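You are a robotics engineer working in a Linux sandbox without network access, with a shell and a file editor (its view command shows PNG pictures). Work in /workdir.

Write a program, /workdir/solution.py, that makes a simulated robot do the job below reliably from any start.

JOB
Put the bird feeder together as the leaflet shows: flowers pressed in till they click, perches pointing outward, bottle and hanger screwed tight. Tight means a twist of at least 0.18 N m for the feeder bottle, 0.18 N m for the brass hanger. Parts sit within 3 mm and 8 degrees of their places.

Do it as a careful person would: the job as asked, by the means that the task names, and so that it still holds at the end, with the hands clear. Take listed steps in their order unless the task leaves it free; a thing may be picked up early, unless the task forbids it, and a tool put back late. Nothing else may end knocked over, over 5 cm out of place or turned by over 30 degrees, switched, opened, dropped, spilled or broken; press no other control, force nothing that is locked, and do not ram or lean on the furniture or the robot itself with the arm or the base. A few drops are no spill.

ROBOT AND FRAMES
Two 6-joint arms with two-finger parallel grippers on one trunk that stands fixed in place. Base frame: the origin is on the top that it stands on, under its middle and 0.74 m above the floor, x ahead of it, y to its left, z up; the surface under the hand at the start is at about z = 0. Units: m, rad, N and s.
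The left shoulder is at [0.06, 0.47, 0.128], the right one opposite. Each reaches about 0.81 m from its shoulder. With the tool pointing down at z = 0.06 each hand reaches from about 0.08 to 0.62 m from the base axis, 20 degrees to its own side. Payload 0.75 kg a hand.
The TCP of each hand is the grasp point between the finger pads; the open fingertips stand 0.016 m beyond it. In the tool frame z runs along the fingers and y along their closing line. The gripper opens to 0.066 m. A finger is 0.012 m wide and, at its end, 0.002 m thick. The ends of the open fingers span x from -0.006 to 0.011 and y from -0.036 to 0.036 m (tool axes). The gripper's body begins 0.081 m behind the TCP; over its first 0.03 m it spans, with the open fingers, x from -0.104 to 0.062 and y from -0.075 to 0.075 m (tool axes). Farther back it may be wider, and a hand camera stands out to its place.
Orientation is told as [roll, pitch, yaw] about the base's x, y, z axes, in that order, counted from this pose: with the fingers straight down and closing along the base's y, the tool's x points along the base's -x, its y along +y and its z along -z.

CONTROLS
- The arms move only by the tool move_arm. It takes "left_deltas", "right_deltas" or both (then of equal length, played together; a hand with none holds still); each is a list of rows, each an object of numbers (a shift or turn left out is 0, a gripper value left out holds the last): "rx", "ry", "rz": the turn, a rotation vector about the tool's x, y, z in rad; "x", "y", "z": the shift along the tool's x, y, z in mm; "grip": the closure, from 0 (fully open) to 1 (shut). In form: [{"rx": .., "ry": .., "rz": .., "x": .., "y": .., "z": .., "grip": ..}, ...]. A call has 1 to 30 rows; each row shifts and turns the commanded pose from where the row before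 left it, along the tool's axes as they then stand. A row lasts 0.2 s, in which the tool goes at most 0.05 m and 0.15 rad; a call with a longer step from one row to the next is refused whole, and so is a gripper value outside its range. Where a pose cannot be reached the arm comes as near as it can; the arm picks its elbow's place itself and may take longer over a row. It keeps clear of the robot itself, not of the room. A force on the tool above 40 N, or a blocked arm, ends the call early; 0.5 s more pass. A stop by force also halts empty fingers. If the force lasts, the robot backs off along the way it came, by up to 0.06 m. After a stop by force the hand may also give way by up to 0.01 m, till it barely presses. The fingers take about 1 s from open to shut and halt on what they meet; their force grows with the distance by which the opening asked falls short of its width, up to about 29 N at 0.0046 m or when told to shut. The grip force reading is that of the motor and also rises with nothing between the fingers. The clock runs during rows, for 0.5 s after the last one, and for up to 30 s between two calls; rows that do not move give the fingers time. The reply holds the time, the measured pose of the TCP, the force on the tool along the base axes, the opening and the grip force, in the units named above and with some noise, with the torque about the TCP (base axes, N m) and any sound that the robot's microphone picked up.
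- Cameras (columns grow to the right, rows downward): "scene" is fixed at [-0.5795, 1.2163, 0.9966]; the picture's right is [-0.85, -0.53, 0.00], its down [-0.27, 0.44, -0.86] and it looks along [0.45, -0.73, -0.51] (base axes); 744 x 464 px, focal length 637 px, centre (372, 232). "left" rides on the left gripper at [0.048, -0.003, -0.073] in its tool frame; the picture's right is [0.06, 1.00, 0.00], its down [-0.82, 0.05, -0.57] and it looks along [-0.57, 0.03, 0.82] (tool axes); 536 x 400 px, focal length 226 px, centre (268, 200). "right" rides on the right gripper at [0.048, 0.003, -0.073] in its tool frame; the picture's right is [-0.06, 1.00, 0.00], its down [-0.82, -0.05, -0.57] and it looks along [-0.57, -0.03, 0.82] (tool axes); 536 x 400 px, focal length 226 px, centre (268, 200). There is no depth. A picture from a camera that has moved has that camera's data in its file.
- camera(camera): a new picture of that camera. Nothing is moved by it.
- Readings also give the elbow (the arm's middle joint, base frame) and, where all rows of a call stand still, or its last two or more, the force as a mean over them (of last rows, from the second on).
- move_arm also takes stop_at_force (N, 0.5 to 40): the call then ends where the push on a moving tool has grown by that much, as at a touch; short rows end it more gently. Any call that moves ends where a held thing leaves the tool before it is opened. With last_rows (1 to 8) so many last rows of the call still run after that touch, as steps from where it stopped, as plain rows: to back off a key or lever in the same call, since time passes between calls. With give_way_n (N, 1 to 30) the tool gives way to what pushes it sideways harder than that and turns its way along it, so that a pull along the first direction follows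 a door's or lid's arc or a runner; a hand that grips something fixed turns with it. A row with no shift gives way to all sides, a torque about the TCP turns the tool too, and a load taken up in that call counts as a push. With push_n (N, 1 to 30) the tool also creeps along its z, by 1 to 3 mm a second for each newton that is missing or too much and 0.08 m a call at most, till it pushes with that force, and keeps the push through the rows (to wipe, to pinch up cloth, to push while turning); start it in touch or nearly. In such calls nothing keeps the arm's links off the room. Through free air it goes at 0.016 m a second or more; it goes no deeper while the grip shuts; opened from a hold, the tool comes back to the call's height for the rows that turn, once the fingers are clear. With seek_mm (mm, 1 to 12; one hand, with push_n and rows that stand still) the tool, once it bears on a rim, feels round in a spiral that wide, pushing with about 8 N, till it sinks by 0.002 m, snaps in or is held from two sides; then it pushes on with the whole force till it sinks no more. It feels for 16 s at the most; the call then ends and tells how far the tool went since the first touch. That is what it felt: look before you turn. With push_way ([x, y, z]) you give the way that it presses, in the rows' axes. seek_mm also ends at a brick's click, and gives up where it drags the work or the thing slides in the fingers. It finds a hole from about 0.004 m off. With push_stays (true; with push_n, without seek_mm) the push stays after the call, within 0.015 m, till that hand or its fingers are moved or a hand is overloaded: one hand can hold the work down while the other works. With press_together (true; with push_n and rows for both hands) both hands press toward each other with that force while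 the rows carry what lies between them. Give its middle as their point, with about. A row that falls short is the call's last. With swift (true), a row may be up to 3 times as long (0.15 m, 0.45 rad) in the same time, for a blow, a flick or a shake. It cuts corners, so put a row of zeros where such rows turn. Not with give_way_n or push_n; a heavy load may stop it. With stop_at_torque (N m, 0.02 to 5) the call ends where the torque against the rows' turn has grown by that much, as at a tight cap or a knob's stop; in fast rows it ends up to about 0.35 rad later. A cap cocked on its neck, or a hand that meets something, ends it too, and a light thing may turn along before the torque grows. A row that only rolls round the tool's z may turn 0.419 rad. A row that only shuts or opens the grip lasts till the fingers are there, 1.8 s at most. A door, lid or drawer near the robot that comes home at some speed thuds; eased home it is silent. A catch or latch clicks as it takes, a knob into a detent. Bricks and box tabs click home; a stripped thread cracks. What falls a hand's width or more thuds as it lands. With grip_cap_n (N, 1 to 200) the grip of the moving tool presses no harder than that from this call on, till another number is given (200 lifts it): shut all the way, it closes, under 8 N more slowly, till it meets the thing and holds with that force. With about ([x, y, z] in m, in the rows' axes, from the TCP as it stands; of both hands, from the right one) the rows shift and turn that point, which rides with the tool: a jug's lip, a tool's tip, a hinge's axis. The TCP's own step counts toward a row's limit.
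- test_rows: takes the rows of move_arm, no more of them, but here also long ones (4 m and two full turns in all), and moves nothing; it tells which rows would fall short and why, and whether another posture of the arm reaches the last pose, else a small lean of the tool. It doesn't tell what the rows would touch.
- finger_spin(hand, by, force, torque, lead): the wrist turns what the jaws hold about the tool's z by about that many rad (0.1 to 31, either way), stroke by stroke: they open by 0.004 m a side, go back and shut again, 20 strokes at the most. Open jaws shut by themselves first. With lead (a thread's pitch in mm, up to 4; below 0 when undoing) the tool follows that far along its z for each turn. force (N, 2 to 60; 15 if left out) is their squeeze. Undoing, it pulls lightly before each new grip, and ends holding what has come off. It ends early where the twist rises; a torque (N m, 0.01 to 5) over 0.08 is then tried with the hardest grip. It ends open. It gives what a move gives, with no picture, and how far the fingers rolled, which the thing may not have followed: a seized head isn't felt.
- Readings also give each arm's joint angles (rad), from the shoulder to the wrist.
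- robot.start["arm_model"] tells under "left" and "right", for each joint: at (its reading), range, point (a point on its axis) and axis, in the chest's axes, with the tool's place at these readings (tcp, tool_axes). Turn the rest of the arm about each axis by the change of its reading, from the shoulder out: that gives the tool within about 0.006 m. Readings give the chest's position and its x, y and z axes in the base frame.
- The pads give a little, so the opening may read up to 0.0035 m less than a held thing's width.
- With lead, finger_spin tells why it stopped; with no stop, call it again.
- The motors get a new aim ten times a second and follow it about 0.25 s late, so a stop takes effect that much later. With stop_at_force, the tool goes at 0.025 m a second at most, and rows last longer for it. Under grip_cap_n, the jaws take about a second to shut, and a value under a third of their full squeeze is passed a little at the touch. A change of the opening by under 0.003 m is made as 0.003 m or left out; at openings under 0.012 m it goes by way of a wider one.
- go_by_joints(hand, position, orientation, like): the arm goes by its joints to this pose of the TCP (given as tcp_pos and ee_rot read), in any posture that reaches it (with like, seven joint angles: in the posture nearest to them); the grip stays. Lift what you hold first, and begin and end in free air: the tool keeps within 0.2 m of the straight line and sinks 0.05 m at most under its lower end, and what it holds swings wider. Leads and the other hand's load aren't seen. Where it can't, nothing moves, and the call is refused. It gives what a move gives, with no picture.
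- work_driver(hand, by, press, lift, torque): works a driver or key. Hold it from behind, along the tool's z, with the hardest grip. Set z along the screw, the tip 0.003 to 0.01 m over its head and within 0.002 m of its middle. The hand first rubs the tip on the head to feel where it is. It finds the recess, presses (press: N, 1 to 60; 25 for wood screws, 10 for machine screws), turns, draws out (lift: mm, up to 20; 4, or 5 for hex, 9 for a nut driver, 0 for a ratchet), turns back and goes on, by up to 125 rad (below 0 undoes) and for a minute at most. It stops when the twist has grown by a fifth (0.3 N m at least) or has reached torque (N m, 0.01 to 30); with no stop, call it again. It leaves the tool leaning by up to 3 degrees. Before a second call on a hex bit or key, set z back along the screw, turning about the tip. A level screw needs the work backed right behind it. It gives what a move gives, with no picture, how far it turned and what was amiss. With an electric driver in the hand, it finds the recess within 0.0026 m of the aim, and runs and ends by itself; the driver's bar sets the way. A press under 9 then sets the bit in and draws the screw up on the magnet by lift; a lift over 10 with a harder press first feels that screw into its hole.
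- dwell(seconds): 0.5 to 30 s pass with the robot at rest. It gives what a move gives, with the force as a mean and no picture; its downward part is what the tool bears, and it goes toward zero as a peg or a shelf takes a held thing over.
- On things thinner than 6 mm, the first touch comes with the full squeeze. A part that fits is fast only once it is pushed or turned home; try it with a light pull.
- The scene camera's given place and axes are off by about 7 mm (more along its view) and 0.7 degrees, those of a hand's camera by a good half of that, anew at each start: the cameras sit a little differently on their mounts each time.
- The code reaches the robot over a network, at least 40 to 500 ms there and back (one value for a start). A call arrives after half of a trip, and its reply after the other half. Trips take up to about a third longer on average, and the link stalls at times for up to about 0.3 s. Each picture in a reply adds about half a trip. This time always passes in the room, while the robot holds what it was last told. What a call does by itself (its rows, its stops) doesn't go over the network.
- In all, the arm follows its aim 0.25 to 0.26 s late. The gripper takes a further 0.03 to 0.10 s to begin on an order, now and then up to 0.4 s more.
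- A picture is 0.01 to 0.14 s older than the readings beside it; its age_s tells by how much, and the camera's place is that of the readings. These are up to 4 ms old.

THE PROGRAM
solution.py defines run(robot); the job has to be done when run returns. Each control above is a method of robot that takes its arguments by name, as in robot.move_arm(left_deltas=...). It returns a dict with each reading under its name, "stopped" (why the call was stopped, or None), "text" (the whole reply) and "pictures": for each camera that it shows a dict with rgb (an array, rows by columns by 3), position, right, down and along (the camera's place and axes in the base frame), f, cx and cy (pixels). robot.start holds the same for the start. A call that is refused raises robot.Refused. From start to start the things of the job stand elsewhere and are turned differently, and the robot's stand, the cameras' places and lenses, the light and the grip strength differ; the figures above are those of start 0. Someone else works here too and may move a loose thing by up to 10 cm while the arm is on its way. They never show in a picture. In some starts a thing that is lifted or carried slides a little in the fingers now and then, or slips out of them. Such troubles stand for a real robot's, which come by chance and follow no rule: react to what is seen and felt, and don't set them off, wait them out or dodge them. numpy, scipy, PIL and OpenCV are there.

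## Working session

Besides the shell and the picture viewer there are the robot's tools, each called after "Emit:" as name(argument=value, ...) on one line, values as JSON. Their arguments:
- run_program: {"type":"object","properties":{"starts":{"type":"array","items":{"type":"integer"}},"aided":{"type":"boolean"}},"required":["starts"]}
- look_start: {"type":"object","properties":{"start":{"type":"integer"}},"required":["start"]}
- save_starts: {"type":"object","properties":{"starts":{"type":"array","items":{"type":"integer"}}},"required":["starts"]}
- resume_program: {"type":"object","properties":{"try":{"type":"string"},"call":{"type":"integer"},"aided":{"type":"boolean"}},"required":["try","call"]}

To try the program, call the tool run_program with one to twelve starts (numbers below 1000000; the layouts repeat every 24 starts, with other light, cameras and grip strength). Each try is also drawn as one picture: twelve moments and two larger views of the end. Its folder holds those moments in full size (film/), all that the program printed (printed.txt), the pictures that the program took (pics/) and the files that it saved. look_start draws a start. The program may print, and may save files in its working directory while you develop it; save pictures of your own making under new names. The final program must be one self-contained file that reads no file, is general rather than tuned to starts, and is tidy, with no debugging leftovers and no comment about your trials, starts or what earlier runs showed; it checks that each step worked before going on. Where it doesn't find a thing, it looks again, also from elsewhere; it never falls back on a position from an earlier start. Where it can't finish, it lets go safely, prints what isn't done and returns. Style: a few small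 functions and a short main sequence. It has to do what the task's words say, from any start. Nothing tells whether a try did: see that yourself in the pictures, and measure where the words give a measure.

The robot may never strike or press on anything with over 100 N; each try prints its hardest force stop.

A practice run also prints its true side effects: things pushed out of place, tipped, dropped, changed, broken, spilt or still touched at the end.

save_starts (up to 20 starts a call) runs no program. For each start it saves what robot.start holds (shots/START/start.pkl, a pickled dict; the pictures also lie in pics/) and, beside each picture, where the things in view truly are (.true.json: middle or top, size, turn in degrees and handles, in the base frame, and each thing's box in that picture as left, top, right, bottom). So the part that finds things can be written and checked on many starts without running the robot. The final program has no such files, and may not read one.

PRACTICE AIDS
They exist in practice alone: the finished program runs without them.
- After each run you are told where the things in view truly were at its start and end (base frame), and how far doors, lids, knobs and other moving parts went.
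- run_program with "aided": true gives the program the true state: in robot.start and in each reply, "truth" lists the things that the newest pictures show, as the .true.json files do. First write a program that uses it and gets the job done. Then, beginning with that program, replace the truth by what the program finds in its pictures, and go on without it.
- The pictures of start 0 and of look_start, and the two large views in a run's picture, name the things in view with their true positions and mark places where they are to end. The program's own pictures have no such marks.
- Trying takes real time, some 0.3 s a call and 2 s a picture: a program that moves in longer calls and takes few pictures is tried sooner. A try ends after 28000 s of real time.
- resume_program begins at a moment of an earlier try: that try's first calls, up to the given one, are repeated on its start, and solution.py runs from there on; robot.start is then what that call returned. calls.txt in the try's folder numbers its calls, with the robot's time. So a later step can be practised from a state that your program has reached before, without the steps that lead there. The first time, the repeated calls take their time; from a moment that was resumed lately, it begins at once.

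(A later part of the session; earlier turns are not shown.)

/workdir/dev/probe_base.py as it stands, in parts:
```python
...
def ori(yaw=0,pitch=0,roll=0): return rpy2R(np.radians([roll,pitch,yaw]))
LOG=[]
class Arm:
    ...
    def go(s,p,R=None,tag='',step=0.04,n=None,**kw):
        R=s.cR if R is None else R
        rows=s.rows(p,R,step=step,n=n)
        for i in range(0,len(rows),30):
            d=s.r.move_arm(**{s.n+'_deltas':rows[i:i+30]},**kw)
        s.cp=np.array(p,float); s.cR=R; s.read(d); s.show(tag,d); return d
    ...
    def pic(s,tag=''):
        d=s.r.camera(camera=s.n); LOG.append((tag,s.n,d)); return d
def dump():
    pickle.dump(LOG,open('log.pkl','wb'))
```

Emit:
run_program(starts=[0], aided=true)

```text
start 0: the program ran to its end; ended at 28 s after 34 calls; force stops 0; side effects: none; picture: runs/004_start0/film.png
truly, at the start (base frame, m): feeder dish middle [0.391, -0.032, 0.022], turned 87.0 degrees; black perch middle [0.173, -0.101, 0.008], turned -60.0 degrees; black perch middle [0.284, -0.468, 0.008], turned -101.0 degrees; black perch middle [0.497, -0.359, 0.008], turned -51.0 degrees; white seal middle [0.378, 0.235, 0.005], turned -176.0 degrees; green ant moat middle [0.401, 0.117, 0.011], turned 24.0 degrees; yellow flower middle [0.218, 0.056, 0.013], turned 154.0 degrees; yellow flower middle [0.251, -0.002, 0.013], turned 140.0 degrees; yellow flower middle [0.324, 0.301, 0.013], turned 66.0 degrees; yellow flower middle [0.263, 0.15, 0.013], turned -31.0 degrees; feeder bottle middle [0.41, 0.36, 0.029], turned 89.0 degrees; brass hanger middle [0.494, -0.238, 0.009], turned -93.0 degrees; perch holder middle [0.33, -0.235, 0.009], turned -90.0 degrees; flower holder middle [0.207, 0.198, 0.008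], turned -68.0 degrees; leaflet middle [0.698, 0.086, 0.133], turned -77.0 degrees
truly, at the end (base frame, m): feeder dish middle [0.391, -0.032, 0.022], turned 87.0 degrees; black perch middle [0.173, -0.101, 0.008], turned -60.0 degrees; black perch middle [0.284, -0.468, 0.008], turned -101.0 degrees; black perch middle [0.497, -0.359, 0.008], turned -51.0 degrees; white seal middle [0.378, 0.235, 0.005], turned -176.0 degrees; green ant moat middle [0.401, 0.117, 0.011], turned 24.0 degrees; yellow flower middle [0.218, 0.056, 0.013], turned 154.0 degrees; yellow flower middle [0.251, -0.002, 0.013], turned 140.0 degrees; yellow flower middle [0.324, 0.301, 0.013], turned 66.0 degrees; feeder bottle middle [0.41, 0.36, 0.029], turned 89.0 degrees; brass hanger middle [0.494, -0.238, 0.009], turned -93.0 degrees; perch holder middle [0.33, -0.235, 0.009], turned -90.0 degrees; leaflet middle [0.698, 0.086, 0.133], turned -77.0 degrees; flower holder middle [0.207, 0.198, 0.008], turned -68.0 degrees
23  0.951  1.126] None []
l leaf t=10.5 cmd [577.7   6.9 190. ] err [-37.7 153.1   4.6] rerr [-0.53 -0.06  0.19] F [-15.3  14.9  -5.2] T [-0.03, -0.24, -0.09] op 0.0661 0.1 q [ 0.761  0.476  0.     1.161 -0.621  1.152  1.148] None []
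l leaf t=12.5 cmd [488.9 191.7 120. ] err [-33.2 145.6  -4.9] rerr [-0.18  0.97  0.04] F [11.8 -8.6 -2.1] T [0.1, 0.17, 0.19] op 0.0661 0.1 q [ 0.532  0.009  0.     2.114 -0.798  0.653  1.319] None []
l leaf t=13.8 cmd [511.4  94.2 120. ] err [-35.2 153.6   5.1] rerr [-0.6  -0.13 -0.11] F [-10.    9.6  -1.1] T [-0.08, -0.17, -0.23] op 0.0661 0.1 q [ 0.709  0.188  0.     1.845 -0.784  0.812  1.408] None []
l leaf t=15.1 cmd [533.9  -3.2 120. ] err [-35.  153.1   6.5] rerr [-0.59 -0.19  0.06] F [-11.   13.4  -2.2] T [-0.09, -0.22, -0.16] op 0.0661 0.1 q [ 0.838  0.447  0.     1.44  -0.726  1.002  1.395] None []
l  t=17.6 cmd [420. 300. 250.] err [-33.3 148.3  -8.3] rerr [-0.76  1.21 -0.15] F [ 2.1  0.3 -7.9] T [0.09, -0.26, 0.0] op 0.0661 0.0 q [ 0.072 -0.316  0.     1.89  -0.01   1.241  0.072] None []
r  t=19.4 cmd [ 420. -100.  250.] err [-3.2 -3.5 -1.1] rerr [-0.34  0.62 -0.24] F [ -9.6 -15.2  -7.4] T [-0.18, 0.23, -0.09] op 0.0661 0.0 q [ 0.946  0.213  0.     1.339 -0.421  1.152  0.806] None []
r leaf t=20.8 cmd [631.3  19.3 270. ] err [-110.8  -58.8   -7.2] rerr [-0.73  2.55 -0.1 ] F [-8.8 -9.7 -4.5] T [0.09, -0.21, 0.0] op 0.0661 0.0 q [ 0.867  0.838  0.     0.258 -0.374  1.503  0.562] None []
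r leaf t=22.2 cmd [653.8 -78.2 270. ] err [-105.5  -56.2  -24.2] rerr [-1.52  3.77 -0.43] F [20.8 18.   9.6] T [-0.16, 0.17, -0.08] op 0.0661 0.1 q [ 0.696  0.471  0.     0.97  -0.307  1.15   0.517] None []
r leaf t=23.7 cmd [577.7   6.9 190. ] err [-111.   -60.4   -3. ] rerr [-0.31  2.4  -0.33] F [3.8 5.1 6.3] T [-0.23, 0.22, -0.11] op 0.0661 0.1 q [ 0.934  0.454  0.     1.203 -0.485  1.012  0.874] None []
r leaf t=25.0 cmd [600.2 -90.5 190. ] err [-109.5  -58.   -18.3] rerr [-1.45  3.44 -0.32] F [15.4 14.1  2.7] T [-0.21, 0.13, -0.08] op 0.0661 0.1 q [ 0.757  0.283  0.     1.513 -0.431  0.836  0.738] None []
r leaf t=26.5 cmd [533.9  -3.2 120. ] err [-1.139e+02 -6.360e+01 -1.000e-01] rerr [-0.46  2.43 -0.21] F [ -7.5 -12.5  -0.2] T [0.23, -0.04, 0.15] op 0.0661 0.0 q [ 1.     0.379  0.     1.553 -0.627  0.812  1.124] None []
r leaf t=27.9 cmd [ 556.4 -100.6  120. ] err [-114.3  -58.9  -15.5] rerr [-1.5   3.25 -0.33] F [10.7 12.7 -1.1] T [-0.26, 0.03, -0.13] op 0.0661 0.0 q [ 0.824  0.229  0.     1.834 -0.623  0.632  1.025] None []
```

```bash
cd /workdir/runs/004_start0; ls . pics | head -80; head -c 7000 printed.txt; cat calls.txt | head -10
```

```text
.:
calls.txt
film
film.png
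log.pkl
pics
printed.txt
solution.py

pics:
000_left.json
000_left.png
000_right.json
000_right.png
000_scene.json
000_scene.png
002_left.json
002_left.png
004_left.json
004_left.png
006_left.json
006_left.png
009_left.json
009_left.png
011_left.json
011_left.png
013_left.json
013_left.png
015_left.json
015_left.png
018_left.json
018_left.png
020_left.json
020_left.png
022_left.json
022_left.png
027_right.json
027_right.png
029_right.json
029_right.png
032_right.json
032_right.png
034_right.json
034_right.png
036_right.json
036_right.png
038_right.json
038_right.png
dict_keys(['stopped', 'text', 't', 'left_tcp_pos', 'left_ee_rot', 'left_ft_force', 'left_torque', 'left_opening', 'left_grasp_force', 'left_joint angles', 'left_elbow', 'right_tcp_pos', 'right_ee_rot', 'right_ft_force', 'right_torque', 'right_opening', 'right_grasp_force', 'right_joint angles', 'right_elbow', 'chest position', 'chest axes', 'truth', 'pictures', 'arm_model'])
l a t=1.8 cmd [420. 140. 250.] err [  1.5  -1.7 -11.5] rerr [0.8  1.4  0.06] F [ 13.7 -18.4   4.7] T [0.15, 0.29, 0.14] op 0.0661 0.0 q [ 0.956  0.281  0.     1.274 -0.559  1.388  1.225] None []
t: 1.8
left_tcp_pos: [0.4215, 0.1383, 0.2385]
left_ee_rot: [0.023, -0.59, 0.215]
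left_ft_force: [13.7, -18.4, 4.7]
left_torque: [0.15, 0.29, 0.14]
left_opening: 0.0661
left_grasp_force: 0.0
left_joint angles: [0.956, 0.281, 0.0, 1.274, -0.559, 1.388, 1.225]
left_elbow: [0.141, 0.3552, 0.4]
right_tcp_pos: [0.3502, -0.2289, 0.2204]
right_ee_rot: [-0.007, 0.009, 0.002]
right_ft_force: [-0.9, -1.2, -1.2]
right_torque: [0.18, -0.14, 0.0]
right_opening: 0.0661
right_grasp_force: 0.0
right_joint angles: [0.693, 0.068, 0.0, 1.515, 0.0, 1.573, 0.689]
right_elbow: [0.121, -0.419, 0.423]
left joints allow a turn about the tool's z of: [4.189, -1.745]
chest position: [0.0001, 0.0001, 0.1279]
chest axes: [[1.0, 0.0, 0.0], [0.0, 1.0, 0.0], [0.0, 0.0, 1.0]]
dict_keys(['stopped', 'text', 't', 'left_tcp_pos', 'left_ee_rot', 'left_ft_force', 'left_torque', 'left_opening', 'left_grasp_force', 'left_joint angles', 'left_elbow', 'right_tcp_pos', 'right_ee_rot', 'right_ft_force', 'right_torque', 'right_opening', 'right_grasp_force', 'right_joint angles', 'right_elbow', "left joints allow a turn about the tool's z of", 'chest position', 'chest axes', 'truth', 'pictures'])
taken
dict_keys(['stopped', 'text', 'taken', 'truth', 'pictures'])
l leaf t=3.5 cmd [586.3 214.2 270. ] err [-0.7 -0.3  6. ] rerr [-0.58  0.17 -0.03] F [-20.3  13.9 -11.2] T [-0.1, -0.27, -0.1] op 0.0661 0.0 q [ 0.614  0.511  0.     0.827 -0.506  1.325  0.846] None []
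l leaf t=4.9 cmd [608.8 116.7 270. ] err [-11.7  54.    1.9] rerr [-0.49  0.36  0.08] F [-11.7  11.3  -4.3] T [-0.26, -0.22, -0.16] op 0.0661 0.1 q [ 0.668  0.813  0.     0.29  -0.517  1.562  0.777] None []
l leaf t=5.8 cmd [631.3  19.3 270. ] err [-34.3 150.9   3.6] rerr [-0.75  0.12  0.11] F [-10.5   9.3  -3.6] T [-0.24, -0.2, -0.21] op 0.0661 0.0 q [ 0.67   0.819  0.     0.276 -0.517  1.566  0.775] None []
l leaf t=7.9 cmd [532.7 201.8 190. ] err [-30.3 143.   -7.9] rerr [-0.43  1.26  0.3 ] F [14.5 -8.7  1.9] T [0.01, 0.22, 0.17] op 0.0661 0.1 q [ 0.447  0.031  0.     1.838 -0.574  0.803  0.984] None []
l leaf t=9.2 cmd [555.2 104.4 190. ] err [-39.  151.4   2.7] rerr [-0.8   0.11  0.07] F [-12.9   9.5  -3.7] T [-0.2, -0.08, -0.11] op 0.0661 0.0 q [ 0.628  0.197  0.     1.59  -0.623  0.951  1.126] None []
l leaf t=10.5 cmd [577.7   6.9 190. ] err [-37.7 153.1   4.6] rerr [-0.53 -0.06  0.19] F [-15.3  14.9  -5.2] T [-0.03, -0.24, -0.09] op 0.0661 0.1 q [ 0.761  0.476  0.     1.161 -0.621  1.152  1.148] None []
l leaf t=12.5 cmd [488.9 191.7 120. ] err [-33.2 145.6  -4.9] rerr [-0.18  0.97  0.04] F [11.8 -8.6 -2.1] T [0.1, 0.17, 0.19] op 0.0661 0.1 q [ 0.532  0.009  0.     2.114 -0.798  0.653  1.319] None []
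l leaf t=13.8 cmd [511.4  94.2 120. ] err [-35.2 153.6   5.1] rerr [-0.6  -0.13 -0.11] F [-10.    9.6  -1.1] T [-0.08, -0.17, -0.23] op 0.0661 0.1 q [ 0.709  0.188  0.     1.845 -0.784  0.812  1.408] None []
l leaf t=15.1 cmd [533.9  -3.2 120. ] err [-35.  153.1   6.5] rerr [-0.59 -0.19  0.06] F [-11.   13.4  -2.2] T [-0.09, -0.22, -0.16] op 0.0661 0.1 q [ 0.838  0.447  0.     1.44  -0.726  1.002  1.395] None []
l  t=17.6 cmd [420. 300. 250.] err [-33.3 148.3  -8.3] rerr [-0.76  1.21 -0.15] F [ 2.1  0.3 -7.9] T [0.09, -0.26, 0.0] op 0.0661 0.0 q [ 0.072 -0.316  0.     1.89  -0.01   1.241  0.072] None []
r  t=19.4 cmd [ 420. -100.  250.] err [-3.2 -3.5 -1.1] rerr [-0.34  0.62 -0.24] F [ -9.6 -15.2  -7.4] T [-0.18, 0.23, -0.09] op 0.0661 0.0 q [ 0.946  0.213  0.     1.339 -0.421  1.152  0.806] None []
r leaf t=20.8 cmd [631.3  19.3 270. ] err [-110.8  -58.8   -7.2] rerr [-0.73  2.55 -0.1 ] F [-8.8 -9.7 -4.5] T [0.09, -0.21, 0.0] op 0.0661 0.0 q [ 0.867  0.838  0.     0.258 -0.374  1.503  0.562] None []
r leaf t=22.2 cmd [653.8 -78.2 270. ] err [-105.5  -56.2  -24.2] rerr [-1.52  3.77 -0.43] F [20.8 18.   9.6] T [-0.16, 0.17, -0.08] op 0.0661 0.1 q [ 0.696  0.471  0.     0.97  -0.307  1.15   0.517] None []
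r leaf t=23.7 cmd [577.7   6.9 190. ] err [-111.   -60.4   -3. ] rerr [-0.31  2.4  -0.33] F [3.8 5.1 6.3] T [-0.23, 0.22, -0.11] op 0.0661 0.1 q [ 0.934  0.454  0.     1.203 -0.485  1.012  0.874] None []
r leaf t=25.0 cmd [600.2 -90.5 190. ] err [-109.5  -58.   -18.3] rerr [-1.45  3.44 -0.32] F [15.4 14.1  2.7] T [-0.21, 0.13, -0.08] op 0.0661 0.1 q [ 0.757  0.283  0.     1.513 -0.431  0.836  0.738] None []
r leaf t=26.5 cmd [533.9  -3.2 120. ] err [-1.139e+02 -6.360e+01 -1.000e-01] rerr [-0.46  2.43 -0.21] F [ -7.5 -12.5  -0.2] T [0.23, -0.04, 0.15] op 0.0661 0.0 q [ 1.     0.379  0.     1.553 -0.627  0.812  1.124] None []
r leaf t=27.9 cmd [ 556.4 -100.6  120. ] err [-114.3  -58.9  -15.5] rerr [-1.5   3.25 -0.33] F [10.7 12.7 -1.1] T [-0.26, 0.03, -0.13] op 0.0661 0.0 q [ 0.824  0.229  0.     1.834 -0.623  0.632  1.025] None []
1 1.8 s move_arm
2 1.9 s camera
3 3.5 s move_arm
4 3.6 s camera
5 4.9 s move_arm
6 5.0 s camera
7 5.8 s move_arm
8 5.9 s camera
9 7.9 s move_arm
10 8.0 s camera
```

```bash
cd /workdir; python3 - <<'E'
import pickle,cv2,numpy as np
L=pickle.load(open('runs/004_start0/log.pkl','rb'))
ims=[d['pictures'][n][ 'rgb'][::-1,::-1] for t,n,d in L]
ims=[ims[i] for i in [0,1,2,4,5,6,10,11,12]]
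im=np.vstack([np.hstack(ims[i:i+3]) for i in (0,3,6)])
cv2.imwrite('v.png',im[...,::-1])
E
```

```text
(no output)
```

View /workdir/v.png

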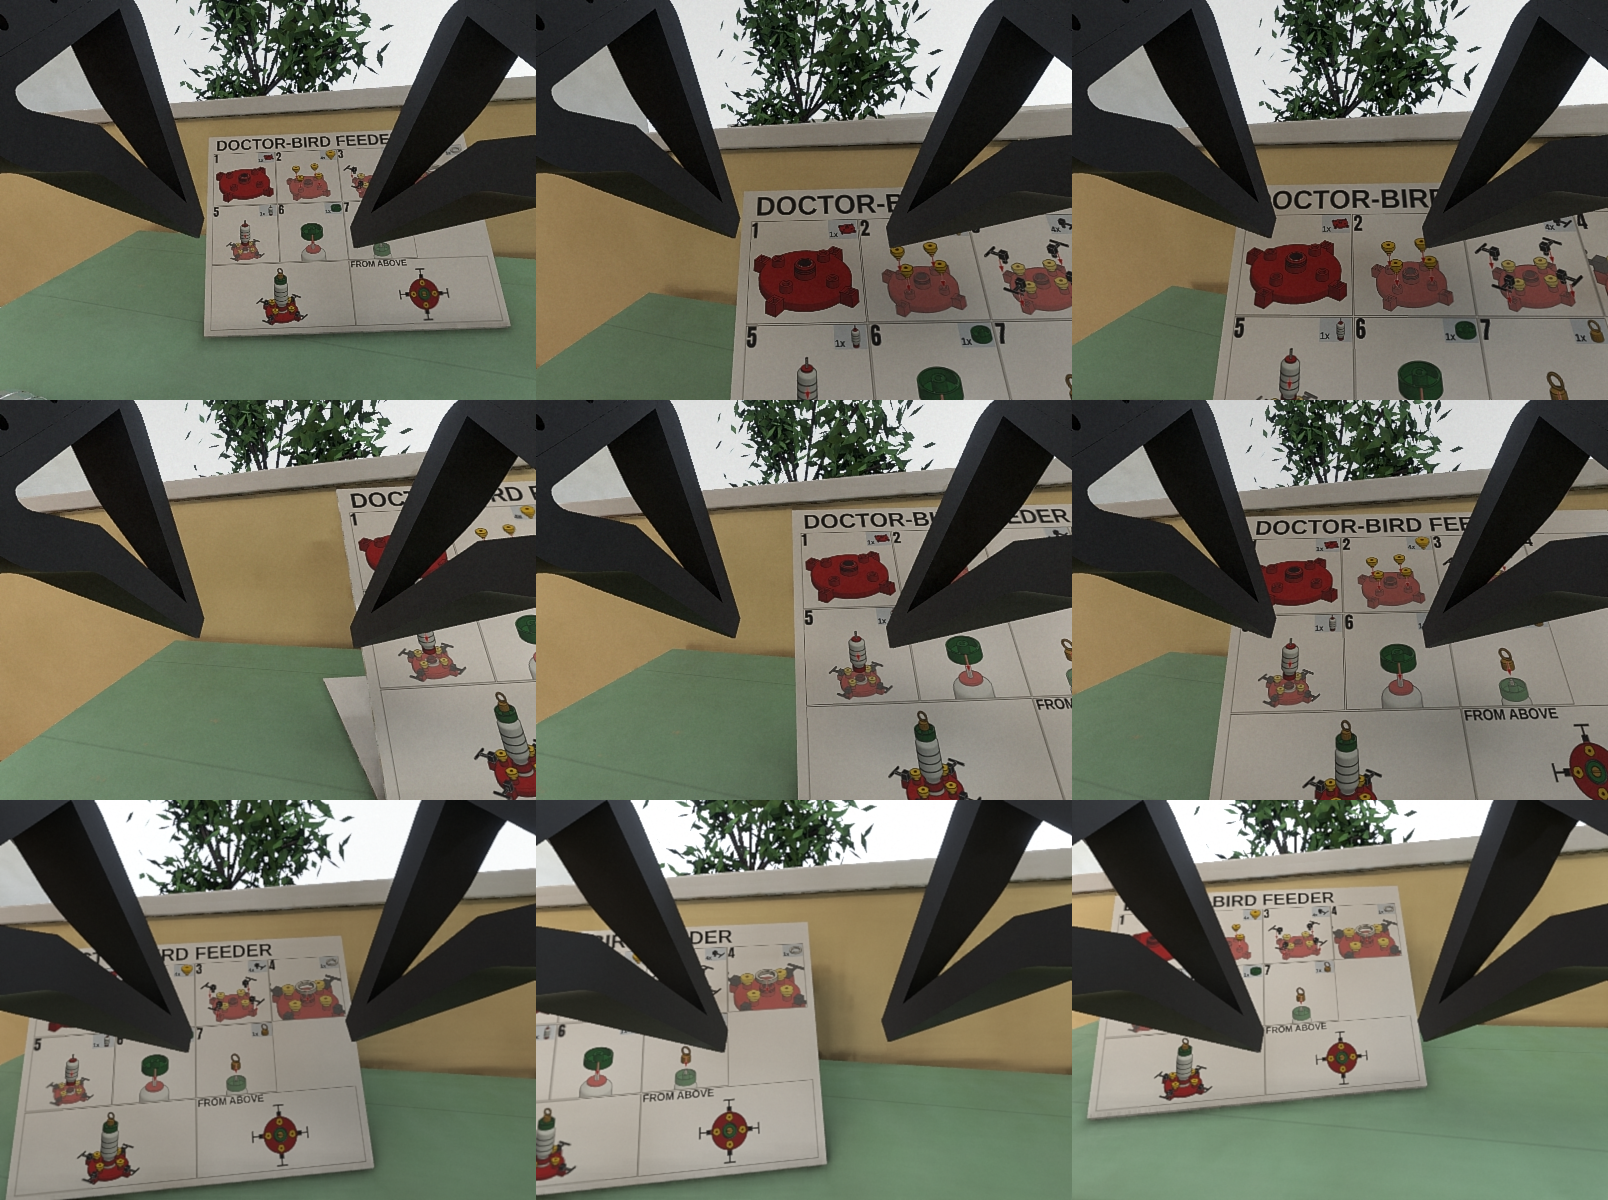

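```bash
cd /workdir; python3 - <<'E'
import pickle,cv2,numpy as np
L=pickle.load(open('runs/004_start0/log.pkl','rb'))
ims=[d['pictures'][n][ 'rgb'][::-1,::-1] for t,n,d in L]
def cr(i,x0,y0,w,h,s): return cv2.resize(np.ascontiguousarray(ims[i][y0:y0+h,x0:x0+w]),None,fx=s,fy=s,interpolation=cv2.INTER_CUBIC)
a=cr(2,160,200,376,200,4)
b=cr(6,150,200,376,200,4)
im=np.vstack([a,b])
im=(255*(im/255.)**0.7).astype(np.uint8)
cv2.imwrite('v.png',im[...,::-1])
E
```

```text
(no output)
```

View /workdir/v.png

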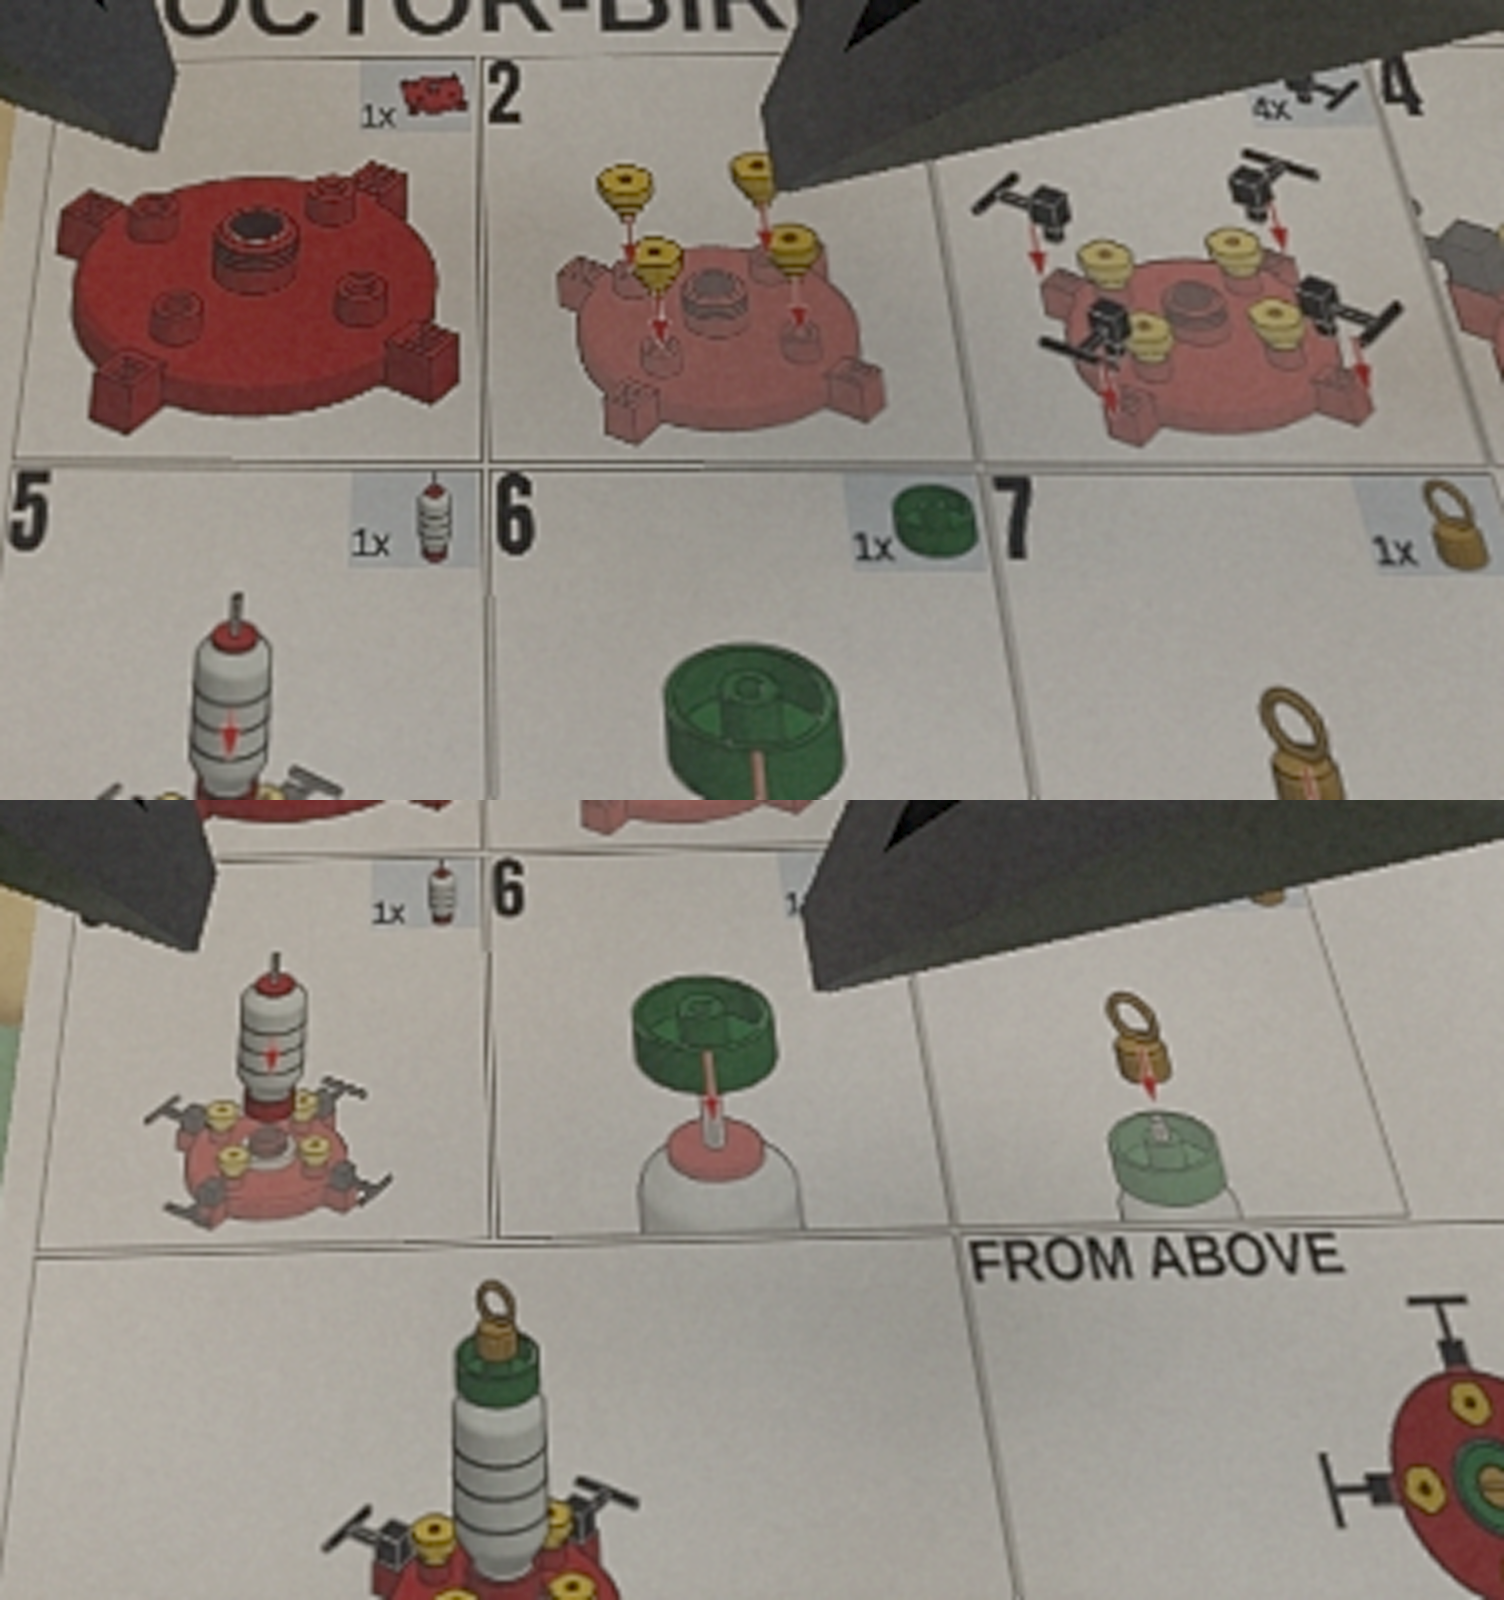

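```bash
cd /workdir; cat > dev/kin.py <<'E'
import numpy as np
from scipy.spatial.transform import Rotation as Rot
def rotv(v): return Rot.from_rotvec(v).as_matrix()
def Rx(a): c,s=np.cos(a),np.sin(a); return np.array([[1,0,0],[0,c,-s],[0,s,c]])
def Ry(a): c,s=np.cos(a),np.sin(a); return np.array([[c,0,s],[0,1,0],[-s,0,c]])
def Rz(a): c,s=np.cos(a),np.sin(a); return np.array([[c,-s,0],[s,c,0],[0,0,1]])
def fk_model(m,q,chest=np.array([0,0,0.128])):
    R=np.eye(3); t=np.zeros(3)
    for i in range(7):
        a=np.array(m['axis'][i]); 
        if not a.any(): continue
        p=np.array(m['point'][i]); Ri=rotv(a/np.linalg.norm(a)*(q[i]-m['at'][i]))
        t=t+R@(p-Ri@p); R=R@Ri
    return R@np.array(m['tcp'])+t+chest, R@np.array(m['tool_axes']).T
E
python3 - <<'E'
import sys; sys.path.insert(0,'dev')
from kin import *
import pickle
np.set_printoptions(precision=4,suppress=True,linewidth=200)
for s in [0,1,2,3,8]:
    d=pickle.load(open(f'shots/{s}/start.pkl','rb'))
    for h in ['left','right']:
        m=d['arm_model'][h]
        p,R=fk_model(m,[0,0,0,np.pi/2,0,0,0]); print(s,h,p,R.round(3).tolist())
        pc=d['pictures'][h]; Rt=Rot.from_euler('xyz',d[h+'_ee_rot']).as_matrix()@np.diag([-1,1,-1])
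        print('   cam',Rt.T@(pc['position']-d[h+'_tcp_pos']),Rt.T@pc['right'],Rt.T@pc['down'],Rt.T@pc['along'])
L=pickle.load(open('runs/004_start0/log.pkl','rb'))
print(L[3][2]['truth'])
print(L[3][2]['pictures']['left'].keys())
E
```

```text
0 left [0.6193 0.47   0.4281] [[0.001, -0.0, 1.0], [-0.001, 1.0, 0.0], [-1.0, -0.001, 0.001]]
   cam [ 0.0477 -0.0024 -0.073 ] [ 0.0585  0.9983 -0.0003] [-0.8185  0.0477 -0.5725] [-0.5715  0.0337  0.82  ]
0 right [ 0.6193 -0.4701  0.4281] [[0.001, 0.0, 1.0], [0.001, 1.0, -0.0], [-1.0, 0.001, 0.001]]
   cam [ 0.0473  0.0028 -0.0731] [-0.0606  0.9981  0.0008] [-0.818  -0.0492 -0.5731] [-0.572  -0.0353  0.8195]
1 left [0.6194 0.47   0.4281] [[0.001, -0.0, 1.0], [-0.001, 1.0, 0.0], [-1.0, -0.001, 0.001]]
   cam [ 0.0483 -0.0027 -0.0728] [0.0596 0.9982 0.001 ] [-0.8167  0.0493 -0.5752] [-0.5742  0.0335  0.8181]
1 right [ 0.6192 -0.4701  0.4281] [[0.001, 0.0, 1.0], [0.001, 1.0, -0.0], [-1.0, 0.001, 0.001]]
   cam [ 0.0475  0.0034 -0.0731] [-0.0602  0.9982 -0.0004] [-0.8167 -0.0495 -0.5749] [-0.5739 -0.0342  0.8181]
2 left [0.6193 0.47   0.428 ] [[0.001, -0.0, 1.0], [-0.001, 1.0, 0.0], [-1.0, -0.001, 0.001]]
   cam [ 0.0475 -0.0026 -0.0729] [0.0596 0.9982 0.0002] [-0.8169  0.049  -0.5747] [-0.5737  0.0341  0.8183]
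2 right [ 0.6192 -0.47    0.4281] [[0.001, 0.0, 1.0], [0.001, 1.0, -0.0], [-1.0, 0.001, 0.001]]
   cam [ 0.048   0.0026 -0.0729] [-0.059   0.9983  0.0008] [-0.8163 -0.0478 -0.5756] [-0.5746 -0.0346  0.8177]
3 left [0.6193 0.4699 0.4281] [[0.001, 0.0, 1.0], [-0.001, 1.0, -0.0], [-1.0, -0.001, 0.001]]
   cam [ 0.0482 -0.0028 -0.0722] [ 0.0602  0.9982 -0.0002] [-0.8159  0.049  -0.5761] [-0.575   0.0348  0.8174]
3 right [ 0.6193 -0.47    0.4282] [[0.001, 0.0, 1.0], [0.001, 1.0, -0.0], [-1.0, 0.001, 0.001]]
   cam [ 0.0506  0.0032 -0.0712] [-0.0605  0.9982 -0.0014] [-0.8157 -0.0503 -0.5762] [-0.5753 -0.0338  0.8172]
8 left [0.6193 0.47   0.4281] [[0.001, -0.0, 1.0], [-0.001, 1.0, 0.0], [-1.0, -0.001, 0.001]]
   cam [ 0.0475 -0.0026 -0.0726] [ 0.0601  0.9982 -0.0004] [-0.8172  0.0489 -0.5742] [-0.5732  0.0348  0.8186]
8 right [ 0.6193 -0.47    0.428 ] [[0.001, -0.0, 1.0], [0.001, 1.0, 0.0], [-1.0, 0.001, 0.001]]
   cam [ 0.0471  0.0024 -0.0728] [-0.0605  0.9982 -0.001 ] [-0.8169 -0.0502 -0.5746] [-0.5736 -0.0339  0.8184]
[{'name': 'feeder dish', 'centre': [0.391, -0.032, 0.022], 'size': [0.178, 0.178, 0.044], 'yaw': 87.0, 'tilt': 0, 'foot_top_z': [0.0, 0.044]}, {'name': 'black perch', 'centre': [0.173, -0.101, 0.008], 'size': [0.045, 0.044, 0.029], 'yaw': -60.0, 'tilt': 26, 'foot_top_z': [-0.015, 0.031]}, {'name': 'black perch', 'centre': [0.284, -0.468, 0.008], 'size': [0.045, 0.044, 0.029], 'yaw': -101.0, 'tilt': 26, 'foot_top_z': [-0.015, 0.031]}, {'name': 'black perch', 'centre': [0.497, -0.359, 0.008], 'size': [0.045, 0.044, 0.029], 'yaw': -51.0, 'tilt': 26, 'foot_top_z': [-0.015, 0.031]}, {'name': 'white seal', 'centre': [0.378, 0.235, 0.005], 'size': [0.048, 0.048, 0.009], 'yaw': -176.0, 'tilt': 0, 'foot_top_z': [0.0, 0.009]}, {'name': 'green ant moat', 'centre': [0.401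, 0.117, 0.011], 'size': [0.054, 0.054, 0.021], 'yaw': 24.0, 'tilt': 0, 'foot_top_z': [0.0, 0.021]}, {'name': 'yellow flower', 'centre': [0.218, 0.056, 0.013], 'size': [0.028, 0.028, 0.025], 'yaw': 154.0, 'tilt': 0, 'foot_top_z': [0.0, 0.025]}, {'name': 'yellow flower', 'centre': [0.251, -0.002, 0.013], 'size': [0.028, 0.028, 0.025], 'yaw': 140.0, 'tilt': 0, 'foot_top_z': [0.0, 0.025]}, {'name': 'yellow flower', 'centre': [0.324, 0.301, 0.013], 'size': [0.028, 0.028, 0.025], 'yaw': 66.0, 'tilt': 0, 'foot_top_z': [0.0, 0.025]}, {'name': 'yellow flower', 'centre': [0.263, 0.15, 0.013], 'size': [0.028, 0.028, 0.025], 'yaw': -31.0, 'tilt': 0, 'foot_top_z': [0.0, 0.025]}, {'name': 'feeder bottle', 'centre': [0.41, 0.36, 0.029], 'size': [0.058, 0.058, 0.157], 'yaw': 89.0, 'tilt': 90, 'foot_top_z': [0.0, 0.058]}, {'name': 'brass hanger', 'centre': [0.494, -0.238, 0.009], 'size': [0.029, 0.026, 0.046], 'yaw': -93.0, 'tilt': 108, 'foot_top_z': [-0.01, 0.029]}, {'name': 'perch holder', 'centre': [0.33, -0.235, 0.009], 'size': [0.15, 0.16, 0.018], 'yaw': -90.0, 'tilt': 0, 'foot_top_z': [0.0, 0.018]}, {'name': 'leaflet', 'centre': [0.698, 0.086, 0.133], 'size': [0.42, 0.193, 0.265], 'yaw': -77.0, 'tilt': 0, 'foot_top_z': [0.0, 0.265]}]
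dict_keys(['position', 'right', 'down', 'along', 'f', 'cx', 'cy', 'age_s', 'rgb'])
```

```bash
cd /workdir; cat >> dev/probe_base.py <<'E'
def Rx(a): c,s=np.cos(a),np.sin(a); return np.array([[1,0,0],[0,c,-s],[0,s,c]])
def Ry(a): c,s=np.cos(a),np.sin(a); return np.array([[c,0,s],[0,1,0],[-s,0,c]])
def Rz(a): c,s=np.cos(a),np.sin(a); return np.array([[c,-s,0],[s,c,0],[0,0,1]])
SH={'left':np.array([0.06,0.47,0.128]),'right':np.array([0.06,-0.47,0.128])}
RT0=np.array([[0,0,1],[0,1,0],[-1,0,0.]])
L1=np.hypot(.05955,.3); A1=np.arctan2(.05955,.3); L2=.3; L3=.1998
def ik(h,p,R):
    w=np.array(p)-R[:,2]*L3-SH[h]; az=np.arctan2(w[1],w[0]); r=np.hypot(w[0],w[1]); D=np.hypot(r,w[2])
    if D>0.603 or D<0.12: return None
    a=np.arccos((L1**2+D*D-L2**2)/(2*L1*D)); b=np.arccos((L1**2+L2**2-D*D)/(2*L1*L2))
    q1=np.arctan2(r,w[2])-a-A1; q3=np.pi-b+A1
    M=(Rz(az)@Ry(q1+q3-np.pi/2)).T@R@RT0.T
    q5=np.arccos(np.clip(M[0,0],-1,1)); q4=np.arctan2(M[1,0],-M[2,0]); q6=np.arctan2(M[0,1],M[0,2])
    s=1 if h=='right' else -1
    if q1>1.2 or q1<-1.8 or q3>3.08 or q5>2.17 or abs(q6)>3.0 or abs(q4)>3.0: return None
    return np.array([s*az,q1,0,q3,s*q4,q5,s*q6])
def azim(h,p): return np.degrees(np.arctan2(p[1]-SH[h][1],p[0]-SH[h][0]))
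def settle(A,p,R=None,tag='',n=1):
    R=A.cR if R is None else R
    A.go(p,R,tag)
    for i in range(n):
        A.go(A.cp+(np.array(p)-A.p)*0.8,R,tag+'+')
E
cat dev/probe_base.py > solution.py; cat >> solution.py <<'E'
def run(robot):
    A={h:Arm(robot,h) for h in SH}
    T=robot.start['truth']
    A['right'].go([0.25,-0.4,0.25],ori(20))
    A['left'].go([0.25,0.4,0.25],ori(-20))
    seen=set()
    for h in ['left','right']:
        a=A[h]
        for t in T:
            key=(t['name'],t['tilt']); c=np.array(t['centre'])
            if key in seen or 'leaflet' in key[0] or 'flower holder' in key[0]: continue
            if (c[1]>0)!=(h=='left'): continue
            seen.add(key)
            big='dish' in key[0] or 'bottle' in key[0]
            z=0.085 if big else 0.06
            az=azim(h,c)
            for dy,pitch,back in [(0,0,-0.02),(0,-40,0.02),(70,-25,0.01),(-70,-25,0.01),(140,0,0.02)]:
                yaw=az+dy; f=np.array([np.cos(np.radians(yaw)),np.sin(np.radians(yaw)),0])
                p=np.array([c[0],c[1],z+(0.01 if pitch else 0)])-f*back; R=ori(yaw,pitch)
                if ik(h,p,R) is None or ik(h,p+[0,0,0.05],R) is None: print('skip',key,dy); continue
                if dy==0 and pitch==0:
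                    a.go([a.cp[0],a.cp[1],0.13]); a.go([p[0],p[1],0.13],R)
                a.go(p,R,str(key)); d=a.pic(key); LOG[-1]=(key,h,d,a.last)
            a.go([a.cp[0],a.cp[1],0.12],ori(az+60))
        a.go([0.25,0.4*np.sign(SH[h][1]),0.25],ori(-20*np.sign(SH[h][1])))
    dump()
E
```

```text
(no output)
```

Emit:
run_program(starts=[4,20], aided=true)

```text
start 4: the program ran to its end; ended at 155 s after 128 calls; force stops 3, the hardest at 47 N; side effects: none; picture: runs/005_start4/film.png
truly, at the start (base frame, m): feeder dish middle [0.308, -0.006, 0.022], turned -20.0 degrees; black perch middle [0.442, -0.406, 0.008], turned 131.0 degrees; black perch middle [0.486, -0.184, 0.008], turned -87.0 degrees; black perch middle [0.14, -0.278, 0.023], turned 37.0 degrees; black perch middle [0.343, -0.337, 0.015], turned -179.0 degrees; white seal middle [0.191, 0.234, 0.005], turned -76.0 degrees; green ant moat middle [0.079, 0.281, 0.011], turned -44.0 degrees; yellow flower middle [0.435, 0.194, 0.013], turned 156.0 degrees; yellow flower middle [0.474, 0.148, 0.013], turned 33.0 degrees; yellow flower middle [0.468, 0.239, 0.013], turned 49.0 degrees; yellow flower middle [0.527, 0.361, 0.013], turned -152.0 degrees; feeder bottle middle [0.259, 0.447, 0.029], turned 41.0 degrees; brass hanger middle [0.203, -0.434, 0.009], turned 11.0 degrees; perch holder middle [0.247, -0.254, 0.009], turned -66.0 degrees; flower holder middle [0.359, 0.264, 0.008], turned -114.0 degrees; leaflet middle [0.712, 0.075, 0.133], turned -98.0 degrees
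truly, at the end (base frame, m): feeder dish middle [0.392, -0.064, 0.022], turned -40.0 degrees; black perch middle [0.442, -0.406, 0.008], turned 131.0 degrees; black perch middle [0.486, -0.184, 0.008], turned -87.0 degrees; black perch middle [0.14, -0.278, 0.023], turned 37.0 degrees; black perch middle [0.343, -0.337, 0.015], turned -179.0 degrees; white seal middle [0.203, 0.223, 0.005], turned -84.0 degrees; green ant moat middle [0.079, 0.281, 0.011], turned -44.0 degrees; yellow flower middle [0.435, 0.194, 0.013], turned 156.0 degrees; yellow flower middle [0.474, 0.148, 0.013], turned 33.0 degrees; yellow flower middle [0.468, 0.239, 0.013], turned 49.0 degrees; yellow flower middle [0.527, 0.361, 0.013], turned -152.0 degrees; feeder bottle middle [0.259, 0.447, 0.029], turned 41.0 degrees; brass hanger middle [0.203, -0.434, 0.009], turned 11.0 degrees; leaflet middle [0.712, 0.075, 0.133], turned -98.0 degrees; perch holder middle [0.247, -0.254, 0.009], turned -66.0 degrees; flower holder middle [0.359, 0.264, 0.008], turned -114.0 degrees
1  1.688 3.054] None []
r ('brass hanger', 108) t=138.8 cmd [ 221.  -442.7   60. ] err [324.4 315.  -40.1] rerr [ 0.69  1.37 65.77] F [-9.2 -5.3 -1.8] T [0.05, -0.27, 0.01] op 0.066 0.0 q [0.609 1.173 0.    0.297 0.012 1.693 3.056] None []
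r  t=140.1 cmd [ 221.  -442.7  120. ] err [ 325.1  313.8 -100. ] rerr [  1.83   0.72 145.53] F [4.8 4.5 1.3] T [-0.28, 0.19, 0.0] op 0.066 0.0 q [0.607 1.173 0.    0.297 0.014 1.693 3.056] None []
r  t=141.1 cmd [ 221.  -442.7  130. ] err [ 324.   313.  -105.2] rerr [  2.1    0.99 145.53] F [-6.8 -4.2 -1.6] T [0.09, -0.36, -0.03] op 0.066 0.1 q [0.607 1.173 0.    0.279 0.014 1.714 3.056] None []
r  t=142.3 cmd [ 260.1 -238.9  130. ] err [ 275.5  100.3 -112.5] rerr [  3.69   0.5  170.22] F [ 2.2  1.5 -4.2] T [-0.22, 0.11, 0.07] op 0.066 0.0 q [0.6   1.028 0.    0.593 0.023 1.557 3.053] None []
r ('perch holder', 0) t=143.6 cmd [ 260.1 -238.9   60. ] err [279.7 101.  -41.2] rerr [  0.93  -1.58 169.36] F [-20.9 -13.6  -2.1] T [0.14, -0.34, -0.01] op 0.066 0.0 q [0.599 0.99  0.    0.663 0.021 1.485 3.065] stopped in row 2 (right hand): the force on the tool passed its limit at 47 N (the readings are from after the stop); the commanded pose is now the measured one []
r ('perch holder', 0) t=144.9 cmd [ 233.9 -269.1   70. ] err [310.5 133.7 -42.6] rerr [-38.7  -39.77 160.69] F [-15.3  -9.4   0.1] T [0.17, -0.25, -0.08] op 0.066 0.1 q [0.599 1.141 0.    0.335 0.019 1.702 3.061] None []
r ('perch holder', 0) t=148.0 cmd [ 251.9 -262.7   70. ] err [275.7 142.9 -36.1] rerr [-40.36 -43.94 158.57] F [ 8.9 18.1 13.3] T [0.22, 0.42, -0.42] op 0.0645 0.0 q [ 0.784  0.632  0.     1.431 -0.693  0.693  2.644] None []
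r ('perch holder', 0) t=151.3 cmd [ 237.7 -250.4   70. ] err [296.2 105.7 -50.2] rerr [  45.67   12.49 -120.55] F [-15.1  -9.4   2.8] T [0.07, -0.48, 0.08] op 0.066 0.1 q [0.564 0.737 0.    1.166 0.129 1.016 3.051] None []
r ('perch holder', 0) t=152.6 cmd [ 266.7 -250.8   60. ] err [267.9 105.7 -39.6] rerr [ 11.17 -10.01  23.95] F [4.9 4.4 9.8] T [-0.52, 0.16, 0.05] op 0.0658 0.0 q [0.559 0.737 0.    1.164 0.145 1.014 3.056] None []
r  t=153.8 cmd [ 266.7 -250.8  120. ] err [268.3 105.6 -99.4] rerr [  3.12 -17.3  102.92] F [12.4 10.2 11.6] T [-0.63, 0.13, 0.01] op 0.0655 0.0 q [0.555 0.735 0.    1.166 0.155 1.014 3.058] None []
r  t=154.8 cmd [ 250. -400.  250.] err [ 285.1  254.7 -229.1] rerr [  12.4    19.23 -166.39] F [12.4  9.5  9.3] T [-0.5, 0.09, 0.1] op 0.0655 0.0 q [0.55  0.735 0.    1.166 0.168 1.012 3.058] None []

start 20: the program ran to its end; ended at 147 s after 124 calls; force stops 4, the hardest at 48 N; side effects: none; picture: runs/005_start20/film.png
truly, at the start (base frame, m): feeder dish middle [0.48, -0.007, 0.022], turned -51.0 degrees; black perch middle [0.348, -0.298, 0.019], turned 79.0 degrees; black perch middle [0.182, 0.092, 0.008], turned 131.0 degrees; black perch middle [0.15, -0.335, 0.008], turned -91.0 degrees; black perch middle [0.225, -0.292, 0.008], turned -78.0 degrees; white seal middle [0.421, 0.179, 0.005], turned -109.0 degrees; green ant moat middle [0.291, 0.482, 0.011], turned -49.0 degrees; yellow flower middle [0.301, 0.077, 0.013], turned 169.0 degrees; yellow flower middle [0.289, -0.113, 0.013], turned 136.0 degrees; yellow flower middle [0.183, 0.197, 0.013], turned -86.0 degrees; yellow flower middle [0.424, 0.184, 0.009], turned 34.0 degrees; feeder bottle middle [0.463, 0.313, 0.029], turned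 15.0 degrees; brass hanger middle [0.341, -0.421, 0.009], turned 3.0 degrees; flower holder middle [0.28, 0.21, 0.008], turned -90.0 degrees; perch holder middle [0.368, -0.229, 0.009], turned -86.0 degrees; leaflet middle [0.741, 0.021, 0.133], turned -89.0 degrees
truly, at the end (base frame, m): feeder dish middle [0.48, -0.007, 0.022], turned -51.0 degrees; black perch middle [0.323, -0.31, 0.022], turned 87.0 degrees; black perch middle [0.182, 0.092, 0.008], turned 131.0 degrees; black perch middle [0.15, -0.335, 0.008], turned -91.0 degrees; black perch middle [0.225, -0.292, 0.008], turned -78.0 degrees; white seal middle [0.421, 0.179, 0.005], turned -109.0 degrees; green ant moat middle [0.291, 0.482, 0.011], turned -49.0 degrees; yellow flower middle [0.301, 0.077, 0.013], turned 169.0 degrees; yellow flower middle [0.289, -0.113, 0.013], turned 136.0 degrees; yellow flower middle [0.183, 0.197, 0.013], turned -86.0 degrees; yellow flower middle [0.424, 0.184, 0.009], turned 34.0 degrees; feeder bottle middle [0.463, 0.313, 0.029], turned 15.0 degrees; brass hanger middle [0.341, -0.421, 0.009], turned 3.0 degrees; perch holder middle [0.379, -0.227, 0.009], turned -87.0 degrees
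.944  3.06 ] None []
r  t=130.9 cmd [ 358.3 -431.   120. ] err [-46.5 177.8 -89.8] rerr [ -5.45   8.63 164.01] F [-5.8  0.4  6.7] T [-0.36, -0.21, 0.06] op 0.0658 0.0 q [ 0.78   0.154  0.     2.089 -0.141  0.944  3.06 ] None []
r  t=131.9 cmd [ 358.3 -431.   130. ] err [-49.1 173.6 -98.8] rerr [ -3.87  10.06 163.52] F [-4.  -3.1 -7.7] T [0.23, -0.28, 0.06] op 0.066 0.1 q [ 0.775  0.154  0.     2.086 -0.136  0.974  3.058] None []
r  t=132.8 cmd [ 383.8 -216.7  130. ] err [-75.3 -51.7 -95.7] rerr [   0.75  -10.46 -165.74] F [10.9 11.3 -2.1] T [-0.34, 0.19, 0.02] op 0.066 0.0 q [ 0.749  0.126  0.     2.112 -0.129  0.974  3.058] None []
r ('perch holder', 0) t=134.0 cmd [ 383.8 -216.7   60. ] err [-70.5 -50.4 -29.8] rerr [   4.16   -8.5  -166.37] F [-5.3 -6.4 -1.9] T [0.19, -0.31, 0.13] op 0.066 0.0 q [ 0.744  0.122  0.     2.135 -0.141  0.909  3.075] stopped in row 2 (right hand): the force on the tool passed its limit at 48 N (the readings are from after the stop); the commanded pose is now the measured one []
r ('perch holder', 0) t=135.4 cmd [ 352.2 -241.3   70. ] err [-34.8 -22.7 -36.1] rerr [  37.37   26.58 -158.72] F [-10.5 -10.7  -0.5] T [0.23, -0.29, 0.07] op 0.066 0.0 q [ 0.745  0.19   0.     2.026 -0.133  1.059  3.06 ] None []
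r ('perch holder', 0) t=138.3 cmd [ 371.1 -238.5   70. ] err [-62.6 -16.  -35.6] rerr [  38.69   29.75 -158.14] F [ 5.6 18.4 11.2] T [-0.02, 0.16, -0.33] op 0.0643 0.0 q [ 1.026e+00  2.000e-03  0.000e+00  2.463e+00 -1.115e+00  5.970e-01
  3.077e+00] None []
r ('perch holder', 0) t=142.9 cmd [ 359.5 -223.7   70. ] err [-21.7 -46.7 -22.4] rerr [  45.37   24.31 -145.69] F [17.1 10.9 27.2] T [-0.64, -0.8, 0.08] op 0.0634 0.1 q [0.387 0.028 0.    2.274 0.649 0.721 3.04 ] None []
r ('perch holder', 0) t=144.3 cmd [ 388.  -229.7   60. ] err [-49.6 -40.2 -11.2] rerr [27.93 -3.03  0.79] F [ 0.5 -0.8  2.2] T [-0.15, -0.03, -0.11] op 0.0653 0.1 q [0.377 0.024 0.    2.283 0.688 0.717 3.037] stopped in row 2 (right hand): the force on the tool passed its limit at 40 N (the readings are from after the stop); the commanded pose is now the measured one []
r  t=145.5 cmd [ 388.  -229.7  120. ] err [-49.1 -41.1 -70.7] rerr [ 21.31 -21.77  77.81] F [0.1 2.5 0.1] T [-0.16, -0.37, -0.07] op 0.0655 0.1 q [0.372 0.023 0.    2.283 0.689 0.719 3.054] None []
r  t=146.9 cmd [ 250. -400.  250.] err [  95.2  116.6 -199.9] rerr [  4.32 -39.14 150.02] F [2.4 1.4 1.6] T [-0.01, -0.05, 0.0] op 0.0626 0.0 q [0.321 0.024 0.    2.283 0.702 0.738 3.056] None []
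```

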